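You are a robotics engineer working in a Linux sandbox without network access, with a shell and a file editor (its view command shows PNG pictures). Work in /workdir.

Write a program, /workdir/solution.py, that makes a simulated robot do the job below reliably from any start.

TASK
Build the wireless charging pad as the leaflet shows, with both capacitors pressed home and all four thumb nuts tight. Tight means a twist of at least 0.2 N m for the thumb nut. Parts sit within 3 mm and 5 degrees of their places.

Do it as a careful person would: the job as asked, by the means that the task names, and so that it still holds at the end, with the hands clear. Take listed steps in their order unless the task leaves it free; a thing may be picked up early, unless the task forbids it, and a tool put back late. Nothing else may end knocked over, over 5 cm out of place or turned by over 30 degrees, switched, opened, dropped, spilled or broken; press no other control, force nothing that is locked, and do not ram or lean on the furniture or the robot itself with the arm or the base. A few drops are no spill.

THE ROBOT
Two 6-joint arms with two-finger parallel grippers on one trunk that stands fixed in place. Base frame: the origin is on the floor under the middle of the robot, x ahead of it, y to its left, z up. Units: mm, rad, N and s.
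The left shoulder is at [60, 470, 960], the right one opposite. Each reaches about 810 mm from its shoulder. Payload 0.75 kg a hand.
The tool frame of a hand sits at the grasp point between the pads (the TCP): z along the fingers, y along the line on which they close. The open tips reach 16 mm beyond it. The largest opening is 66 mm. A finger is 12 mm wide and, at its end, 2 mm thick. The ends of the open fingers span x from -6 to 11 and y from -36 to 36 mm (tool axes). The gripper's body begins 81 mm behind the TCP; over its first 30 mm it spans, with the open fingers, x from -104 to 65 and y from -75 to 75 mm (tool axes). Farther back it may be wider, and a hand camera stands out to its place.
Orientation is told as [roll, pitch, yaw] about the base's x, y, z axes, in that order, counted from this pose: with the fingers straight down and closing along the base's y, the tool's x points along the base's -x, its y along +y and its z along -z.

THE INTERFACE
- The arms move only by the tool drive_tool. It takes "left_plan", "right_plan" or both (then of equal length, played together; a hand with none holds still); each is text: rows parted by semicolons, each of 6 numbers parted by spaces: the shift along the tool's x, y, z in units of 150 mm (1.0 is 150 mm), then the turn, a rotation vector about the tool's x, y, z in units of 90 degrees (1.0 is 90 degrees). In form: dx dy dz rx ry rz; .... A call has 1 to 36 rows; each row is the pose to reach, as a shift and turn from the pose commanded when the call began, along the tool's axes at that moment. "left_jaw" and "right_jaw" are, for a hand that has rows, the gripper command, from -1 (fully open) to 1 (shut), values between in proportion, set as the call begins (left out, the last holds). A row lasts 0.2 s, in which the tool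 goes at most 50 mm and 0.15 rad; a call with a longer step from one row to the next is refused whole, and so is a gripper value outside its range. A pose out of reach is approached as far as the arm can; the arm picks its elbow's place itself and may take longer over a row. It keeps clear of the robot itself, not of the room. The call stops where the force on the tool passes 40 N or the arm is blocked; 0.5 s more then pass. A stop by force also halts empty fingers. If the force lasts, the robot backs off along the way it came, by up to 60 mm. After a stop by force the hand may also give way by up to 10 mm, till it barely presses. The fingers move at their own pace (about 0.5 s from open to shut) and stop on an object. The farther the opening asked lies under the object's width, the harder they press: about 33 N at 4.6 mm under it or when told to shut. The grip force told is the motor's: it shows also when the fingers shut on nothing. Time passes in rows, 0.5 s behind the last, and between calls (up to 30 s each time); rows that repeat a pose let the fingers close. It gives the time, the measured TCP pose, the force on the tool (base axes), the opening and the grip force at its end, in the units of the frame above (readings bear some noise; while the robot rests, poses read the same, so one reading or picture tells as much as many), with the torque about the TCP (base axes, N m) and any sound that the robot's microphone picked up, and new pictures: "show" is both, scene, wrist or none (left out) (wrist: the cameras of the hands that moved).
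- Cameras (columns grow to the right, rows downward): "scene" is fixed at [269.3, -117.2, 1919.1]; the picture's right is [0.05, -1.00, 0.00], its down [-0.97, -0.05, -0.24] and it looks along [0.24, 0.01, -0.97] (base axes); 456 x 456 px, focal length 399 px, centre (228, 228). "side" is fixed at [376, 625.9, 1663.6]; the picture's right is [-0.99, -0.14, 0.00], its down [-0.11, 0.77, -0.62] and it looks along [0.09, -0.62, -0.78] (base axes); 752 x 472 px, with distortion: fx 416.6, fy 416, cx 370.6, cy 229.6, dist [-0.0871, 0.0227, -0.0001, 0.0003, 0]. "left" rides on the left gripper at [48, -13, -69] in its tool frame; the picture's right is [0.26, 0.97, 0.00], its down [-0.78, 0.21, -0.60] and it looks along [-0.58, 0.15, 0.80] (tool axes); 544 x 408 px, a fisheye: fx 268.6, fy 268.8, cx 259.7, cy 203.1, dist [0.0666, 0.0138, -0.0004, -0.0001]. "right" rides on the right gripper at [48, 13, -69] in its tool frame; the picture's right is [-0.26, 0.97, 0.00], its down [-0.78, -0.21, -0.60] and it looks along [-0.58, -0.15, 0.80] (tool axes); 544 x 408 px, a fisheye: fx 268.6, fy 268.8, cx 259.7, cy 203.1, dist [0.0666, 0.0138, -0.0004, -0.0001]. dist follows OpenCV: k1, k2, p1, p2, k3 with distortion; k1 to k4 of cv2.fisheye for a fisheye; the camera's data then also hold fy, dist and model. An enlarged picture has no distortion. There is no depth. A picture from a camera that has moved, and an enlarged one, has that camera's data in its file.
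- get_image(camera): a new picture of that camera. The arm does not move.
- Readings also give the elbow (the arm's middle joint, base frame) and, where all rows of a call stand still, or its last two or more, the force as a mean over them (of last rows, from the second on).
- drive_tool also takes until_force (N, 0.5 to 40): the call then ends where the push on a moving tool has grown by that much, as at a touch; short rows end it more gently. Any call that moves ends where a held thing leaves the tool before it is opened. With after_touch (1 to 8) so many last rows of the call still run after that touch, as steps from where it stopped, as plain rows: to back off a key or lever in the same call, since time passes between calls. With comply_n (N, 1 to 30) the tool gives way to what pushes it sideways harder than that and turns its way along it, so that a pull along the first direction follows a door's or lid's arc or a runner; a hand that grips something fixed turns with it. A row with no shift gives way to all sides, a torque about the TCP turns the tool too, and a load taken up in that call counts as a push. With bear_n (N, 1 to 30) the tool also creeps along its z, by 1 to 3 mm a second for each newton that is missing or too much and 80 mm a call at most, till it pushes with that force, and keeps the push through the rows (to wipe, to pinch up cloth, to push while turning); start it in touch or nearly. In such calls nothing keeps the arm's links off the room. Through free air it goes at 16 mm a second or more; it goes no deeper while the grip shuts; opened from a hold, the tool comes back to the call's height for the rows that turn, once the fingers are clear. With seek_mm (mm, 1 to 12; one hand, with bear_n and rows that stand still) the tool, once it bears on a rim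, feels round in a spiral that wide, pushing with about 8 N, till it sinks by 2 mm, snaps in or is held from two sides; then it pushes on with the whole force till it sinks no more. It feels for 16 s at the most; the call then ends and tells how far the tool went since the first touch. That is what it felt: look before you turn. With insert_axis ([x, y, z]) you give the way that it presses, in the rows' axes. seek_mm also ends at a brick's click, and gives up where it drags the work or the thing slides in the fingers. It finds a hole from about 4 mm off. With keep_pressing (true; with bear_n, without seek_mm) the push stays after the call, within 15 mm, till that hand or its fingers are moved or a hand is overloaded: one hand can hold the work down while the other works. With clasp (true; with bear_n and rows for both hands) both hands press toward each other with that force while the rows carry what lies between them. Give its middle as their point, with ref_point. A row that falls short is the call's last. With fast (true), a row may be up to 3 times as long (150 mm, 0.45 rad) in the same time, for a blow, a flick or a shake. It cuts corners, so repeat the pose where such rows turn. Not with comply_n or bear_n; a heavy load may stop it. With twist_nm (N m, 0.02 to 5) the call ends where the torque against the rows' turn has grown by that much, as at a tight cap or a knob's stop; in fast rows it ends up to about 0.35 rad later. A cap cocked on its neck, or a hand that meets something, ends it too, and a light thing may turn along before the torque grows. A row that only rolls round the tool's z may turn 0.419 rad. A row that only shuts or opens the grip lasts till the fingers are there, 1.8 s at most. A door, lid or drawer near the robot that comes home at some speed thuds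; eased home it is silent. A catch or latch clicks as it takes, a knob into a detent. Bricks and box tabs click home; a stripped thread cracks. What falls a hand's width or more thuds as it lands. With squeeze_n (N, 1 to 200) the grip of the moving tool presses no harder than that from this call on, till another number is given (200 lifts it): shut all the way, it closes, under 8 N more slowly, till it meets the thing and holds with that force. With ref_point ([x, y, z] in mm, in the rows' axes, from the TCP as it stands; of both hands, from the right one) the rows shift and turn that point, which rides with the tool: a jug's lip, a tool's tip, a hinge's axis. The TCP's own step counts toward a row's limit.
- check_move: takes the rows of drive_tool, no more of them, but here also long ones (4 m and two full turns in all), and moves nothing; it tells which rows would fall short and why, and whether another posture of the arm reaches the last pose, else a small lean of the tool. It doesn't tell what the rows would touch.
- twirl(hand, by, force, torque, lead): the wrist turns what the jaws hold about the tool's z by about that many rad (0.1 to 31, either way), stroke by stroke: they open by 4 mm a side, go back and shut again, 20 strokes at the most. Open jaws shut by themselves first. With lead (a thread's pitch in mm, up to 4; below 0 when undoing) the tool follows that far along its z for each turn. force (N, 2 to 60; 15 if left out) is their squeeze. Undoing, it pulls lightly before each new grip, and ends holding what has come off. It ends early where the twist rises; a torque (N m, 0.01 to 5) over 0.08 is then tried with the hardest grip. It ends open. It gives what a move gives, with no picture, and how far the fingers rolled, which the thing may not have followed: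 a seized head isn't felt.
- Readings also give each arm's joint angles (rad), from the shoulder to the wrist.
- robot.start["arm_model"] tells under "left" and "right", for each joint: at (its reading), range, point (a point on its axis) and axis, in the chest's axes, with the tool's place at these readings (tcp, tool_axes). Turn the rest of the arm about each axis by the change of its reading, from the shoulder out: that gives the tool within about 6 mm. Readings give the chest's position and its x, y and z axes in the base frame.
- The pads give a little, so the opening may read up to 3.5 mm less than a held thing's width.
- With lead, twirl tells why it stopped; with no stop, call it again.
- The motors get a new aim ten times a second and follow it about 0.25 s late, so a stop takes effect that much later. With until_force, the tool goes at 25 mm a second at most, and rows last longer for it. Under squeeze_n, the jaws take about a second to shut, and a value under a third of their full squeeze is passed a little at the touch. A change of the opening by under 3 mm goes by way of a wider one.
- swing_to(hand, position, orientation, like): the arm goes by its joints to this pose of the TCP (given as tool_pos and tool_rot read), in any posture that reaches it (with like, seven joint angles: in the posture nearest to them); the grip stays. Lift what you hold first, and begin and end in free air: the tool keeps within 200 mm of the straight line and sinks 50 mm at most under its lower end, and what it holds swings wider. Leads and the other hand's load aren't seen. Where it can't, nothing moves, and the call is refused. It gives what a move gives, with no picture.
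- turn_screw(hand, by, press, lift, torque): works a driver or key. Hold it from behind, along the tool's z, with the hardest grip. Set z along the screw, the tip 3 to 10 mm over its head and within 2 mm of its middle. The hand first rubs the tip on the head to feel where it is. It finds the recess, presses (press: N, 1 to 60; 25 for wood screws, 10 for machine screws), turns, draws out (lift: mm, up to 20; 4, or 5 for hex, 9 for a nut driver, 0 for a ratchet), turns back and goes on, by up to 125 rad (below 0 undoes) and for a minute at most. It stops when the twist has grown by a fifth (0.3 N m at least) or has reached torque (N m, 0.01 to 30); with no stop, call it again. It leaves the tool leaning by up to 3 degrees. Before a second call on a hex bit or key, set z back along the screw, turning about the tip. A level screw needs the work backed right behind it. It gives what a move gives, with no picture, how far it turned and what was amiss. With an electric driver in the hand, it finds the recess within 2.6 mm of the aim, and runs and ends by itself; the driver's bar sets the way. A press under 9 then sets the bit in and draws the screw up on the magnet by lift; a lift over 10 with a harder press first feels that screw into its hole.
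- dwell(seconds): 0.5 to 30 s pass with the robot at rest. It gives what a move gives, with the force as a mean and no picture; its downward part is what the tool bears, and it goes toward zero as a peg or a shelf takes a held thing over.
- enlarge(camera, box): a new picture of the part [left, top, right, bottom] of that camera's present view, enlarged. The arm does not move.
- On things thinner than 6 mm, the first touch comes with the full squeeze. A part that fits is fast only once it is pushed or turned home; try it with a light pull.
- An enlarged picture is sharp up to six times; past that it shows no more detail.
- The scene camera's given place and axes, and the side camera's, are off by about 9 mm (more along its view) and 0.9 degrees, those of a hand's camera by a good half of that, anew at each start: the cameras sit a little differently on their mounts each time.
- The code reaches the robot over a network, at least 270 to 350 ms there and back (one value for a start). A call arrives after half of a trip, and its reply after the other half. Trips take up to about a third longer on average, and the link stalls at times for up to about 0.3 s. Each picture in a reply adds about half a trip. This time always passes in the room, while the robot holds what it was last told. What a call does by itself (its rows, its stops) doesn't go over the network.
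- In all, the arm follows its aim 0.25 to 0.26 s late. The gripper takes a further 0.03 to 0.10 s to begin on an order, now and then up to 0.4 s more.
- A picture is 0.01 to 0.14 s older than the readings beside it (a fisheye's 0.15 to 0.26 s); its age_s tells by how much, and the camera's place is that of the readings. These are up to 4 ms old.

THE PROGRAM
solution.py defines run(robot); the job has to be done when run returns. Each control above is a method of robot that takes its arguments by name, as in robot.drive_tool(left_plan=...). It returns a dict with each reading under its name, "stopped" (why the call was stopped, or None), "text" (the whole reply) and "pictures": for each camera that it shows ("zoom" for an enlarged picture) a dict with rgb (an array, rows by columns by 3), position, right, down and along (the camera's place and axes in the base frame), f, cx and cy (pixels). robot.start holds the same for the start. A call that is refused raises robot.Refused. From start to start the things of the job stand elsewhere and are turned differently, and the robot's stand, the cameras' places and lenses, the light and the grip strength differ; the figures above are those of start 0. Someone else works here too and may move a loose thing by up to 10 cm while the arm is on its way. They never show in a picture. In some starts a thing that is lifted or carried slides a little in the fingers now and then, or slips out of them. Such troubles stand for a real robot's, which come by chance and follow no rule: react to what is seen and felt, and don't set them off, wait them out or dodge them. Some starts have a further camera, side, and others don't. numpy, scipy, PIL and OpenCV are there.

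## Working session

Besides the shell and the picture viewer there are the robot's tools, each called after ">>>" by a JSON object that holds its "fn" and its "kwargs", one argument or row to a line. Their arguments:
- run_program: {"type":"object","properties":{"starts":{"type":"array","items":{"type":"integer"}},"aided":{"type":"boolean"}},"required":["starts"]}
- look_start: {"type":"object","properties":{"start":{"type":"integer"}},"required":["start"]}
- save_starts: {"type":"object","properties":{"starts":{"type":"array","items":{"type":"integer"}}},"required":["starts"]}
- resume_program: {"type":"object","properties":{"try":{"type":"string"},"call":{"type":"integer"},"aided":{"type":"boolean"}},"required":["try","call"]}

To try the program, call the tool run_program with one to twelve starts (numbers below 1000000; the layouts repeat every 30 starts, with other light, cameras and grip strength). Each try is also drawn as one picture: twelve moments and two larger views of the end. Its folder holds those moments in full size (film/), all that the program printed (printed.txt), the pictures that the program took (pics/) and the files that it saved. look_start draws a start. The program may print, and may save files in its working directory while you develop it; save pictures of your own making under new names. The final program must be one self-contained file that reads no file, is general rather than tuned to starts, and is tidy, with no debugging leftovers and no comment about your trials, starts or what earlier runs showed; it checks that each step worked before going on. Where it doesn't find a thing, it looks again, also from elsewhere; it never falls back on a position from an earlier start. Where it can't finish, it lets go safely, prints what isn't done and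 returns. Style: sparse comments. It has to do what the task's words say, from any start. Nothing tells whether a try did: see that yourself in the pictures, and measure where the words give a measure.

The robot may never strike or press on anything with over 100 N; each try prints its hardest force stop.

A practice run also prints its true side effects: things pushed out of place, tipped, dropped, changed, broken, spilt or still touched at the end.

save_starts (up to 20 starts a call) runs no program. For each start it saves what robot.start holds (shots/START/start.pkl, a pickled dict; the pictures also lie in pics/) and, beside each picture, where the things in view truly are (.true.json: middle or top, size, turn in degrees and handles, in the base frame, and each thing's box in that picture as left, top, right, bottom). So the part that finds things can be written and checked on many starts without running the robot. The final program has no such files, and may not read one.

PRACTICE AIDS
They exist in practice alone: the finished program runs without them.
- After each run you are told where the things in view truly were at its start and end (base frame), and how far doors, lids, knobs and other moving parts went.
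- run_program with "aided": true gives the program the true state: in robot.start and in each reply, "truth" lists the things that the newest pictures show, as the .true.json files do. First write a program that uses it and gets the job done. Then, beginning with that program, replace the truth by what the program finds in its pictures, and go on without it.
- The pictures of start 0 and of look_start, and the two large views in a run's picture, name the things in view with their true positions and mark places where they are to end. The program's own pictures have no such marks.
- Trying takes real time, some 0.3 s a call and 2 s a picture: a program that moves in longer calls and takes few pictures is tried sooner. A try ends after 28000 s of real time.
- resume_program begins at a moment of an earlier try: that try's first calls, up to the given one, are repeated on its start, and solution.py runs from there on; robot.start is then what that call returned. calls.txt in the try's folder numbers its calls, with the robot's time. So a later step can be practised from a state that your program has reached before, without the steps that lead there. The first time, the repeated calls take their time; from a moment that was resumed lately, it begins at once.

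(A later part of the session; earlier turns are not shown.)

View /workdir/v/bars3008.png

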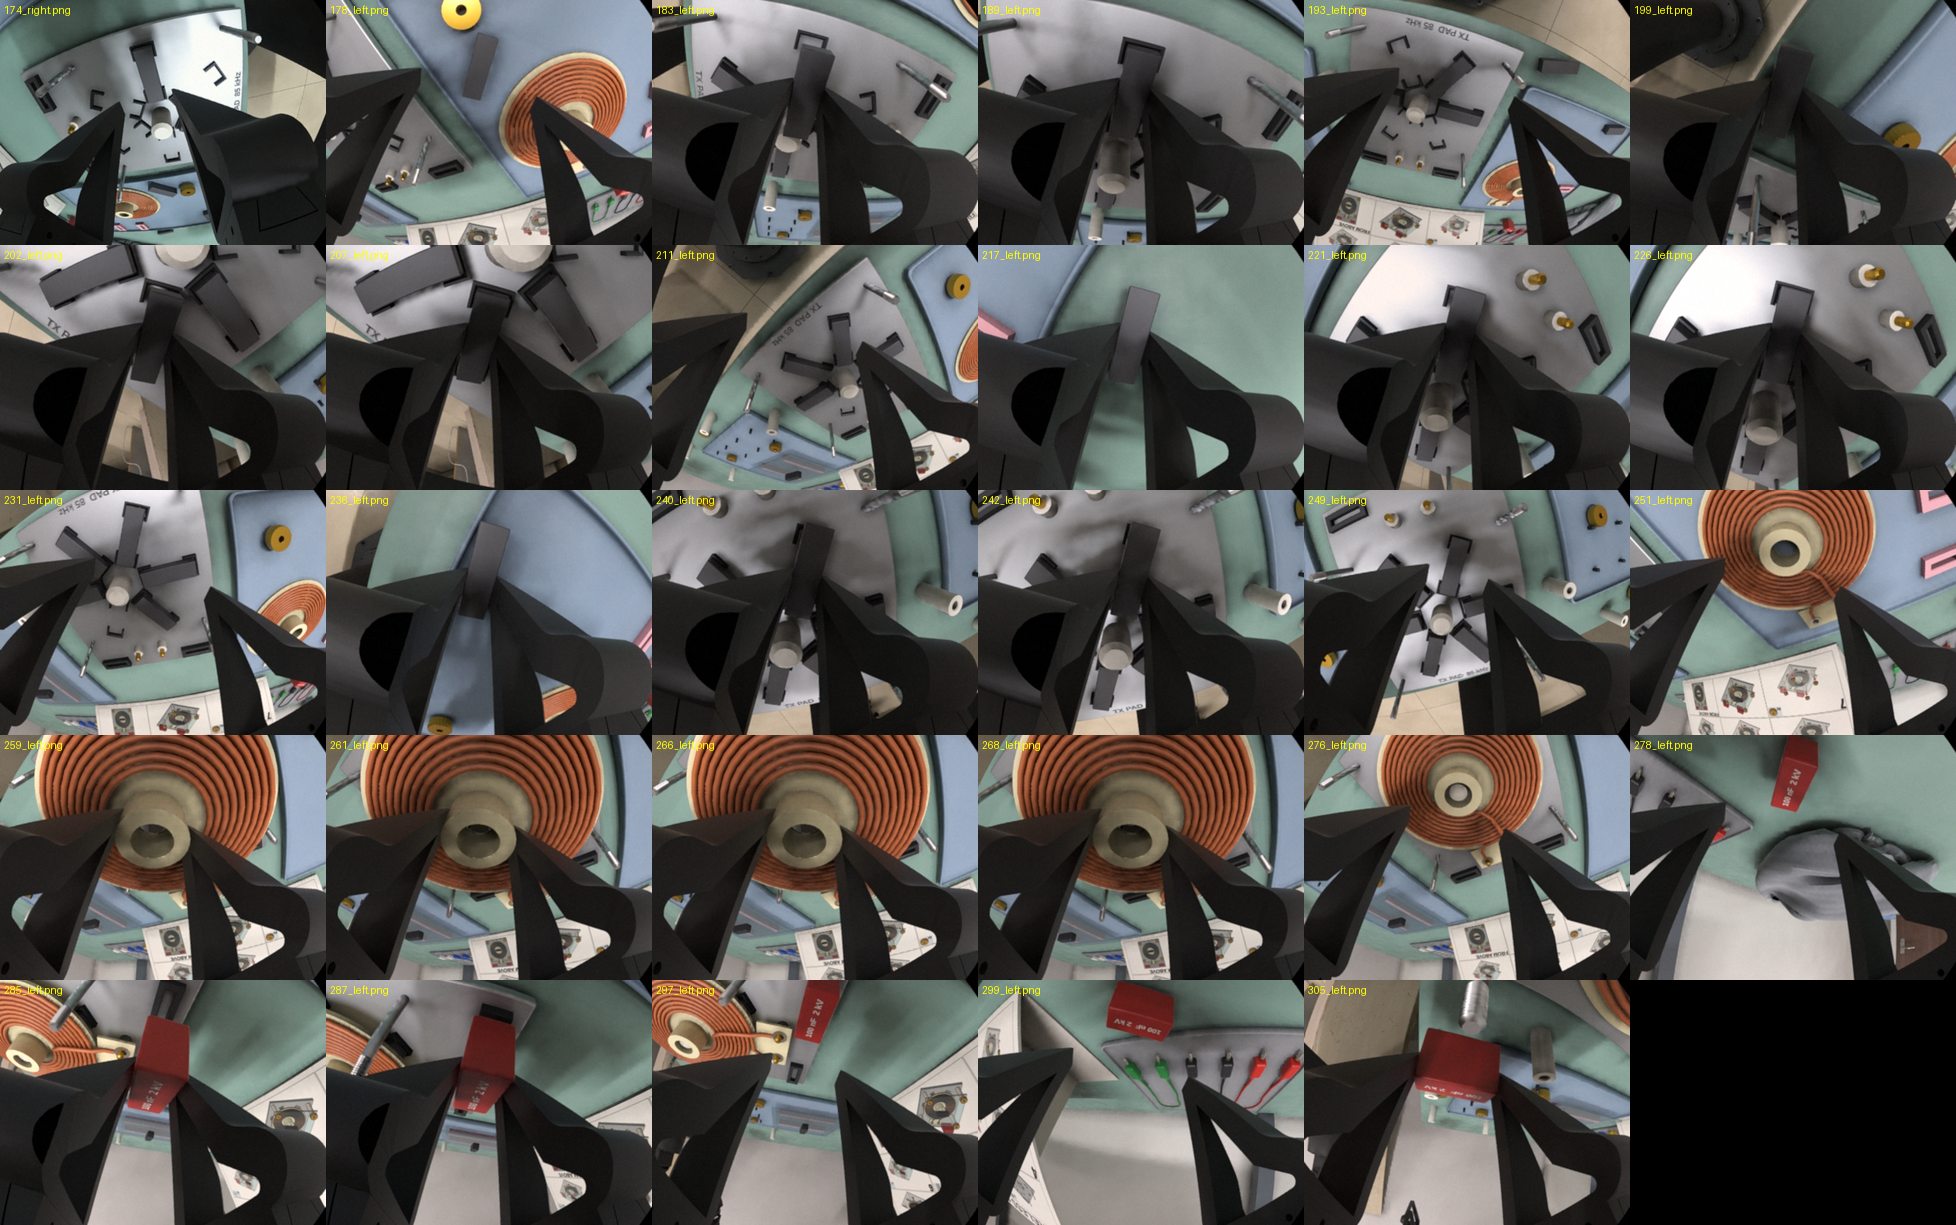

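View /workdir/v/bars3010.png

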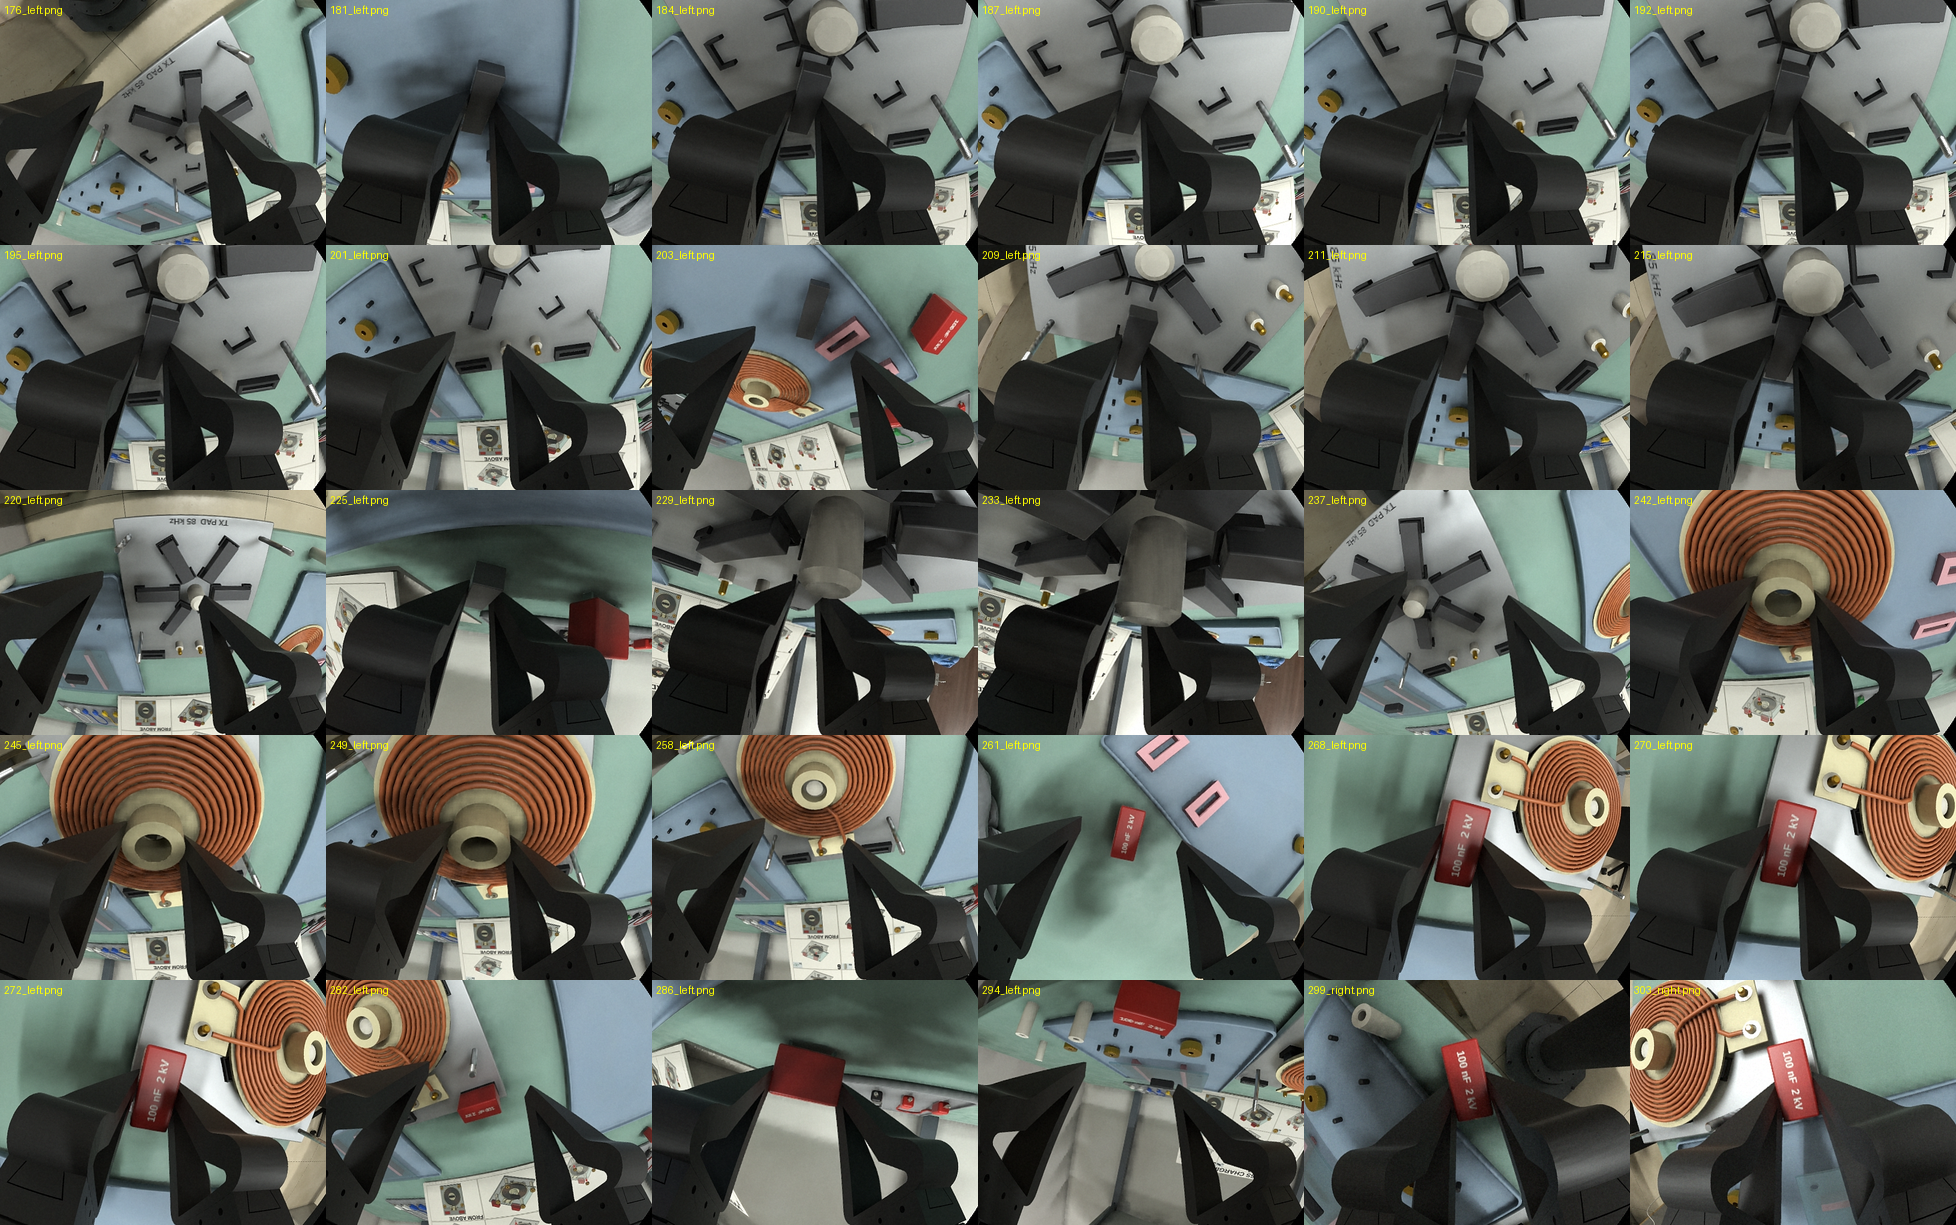

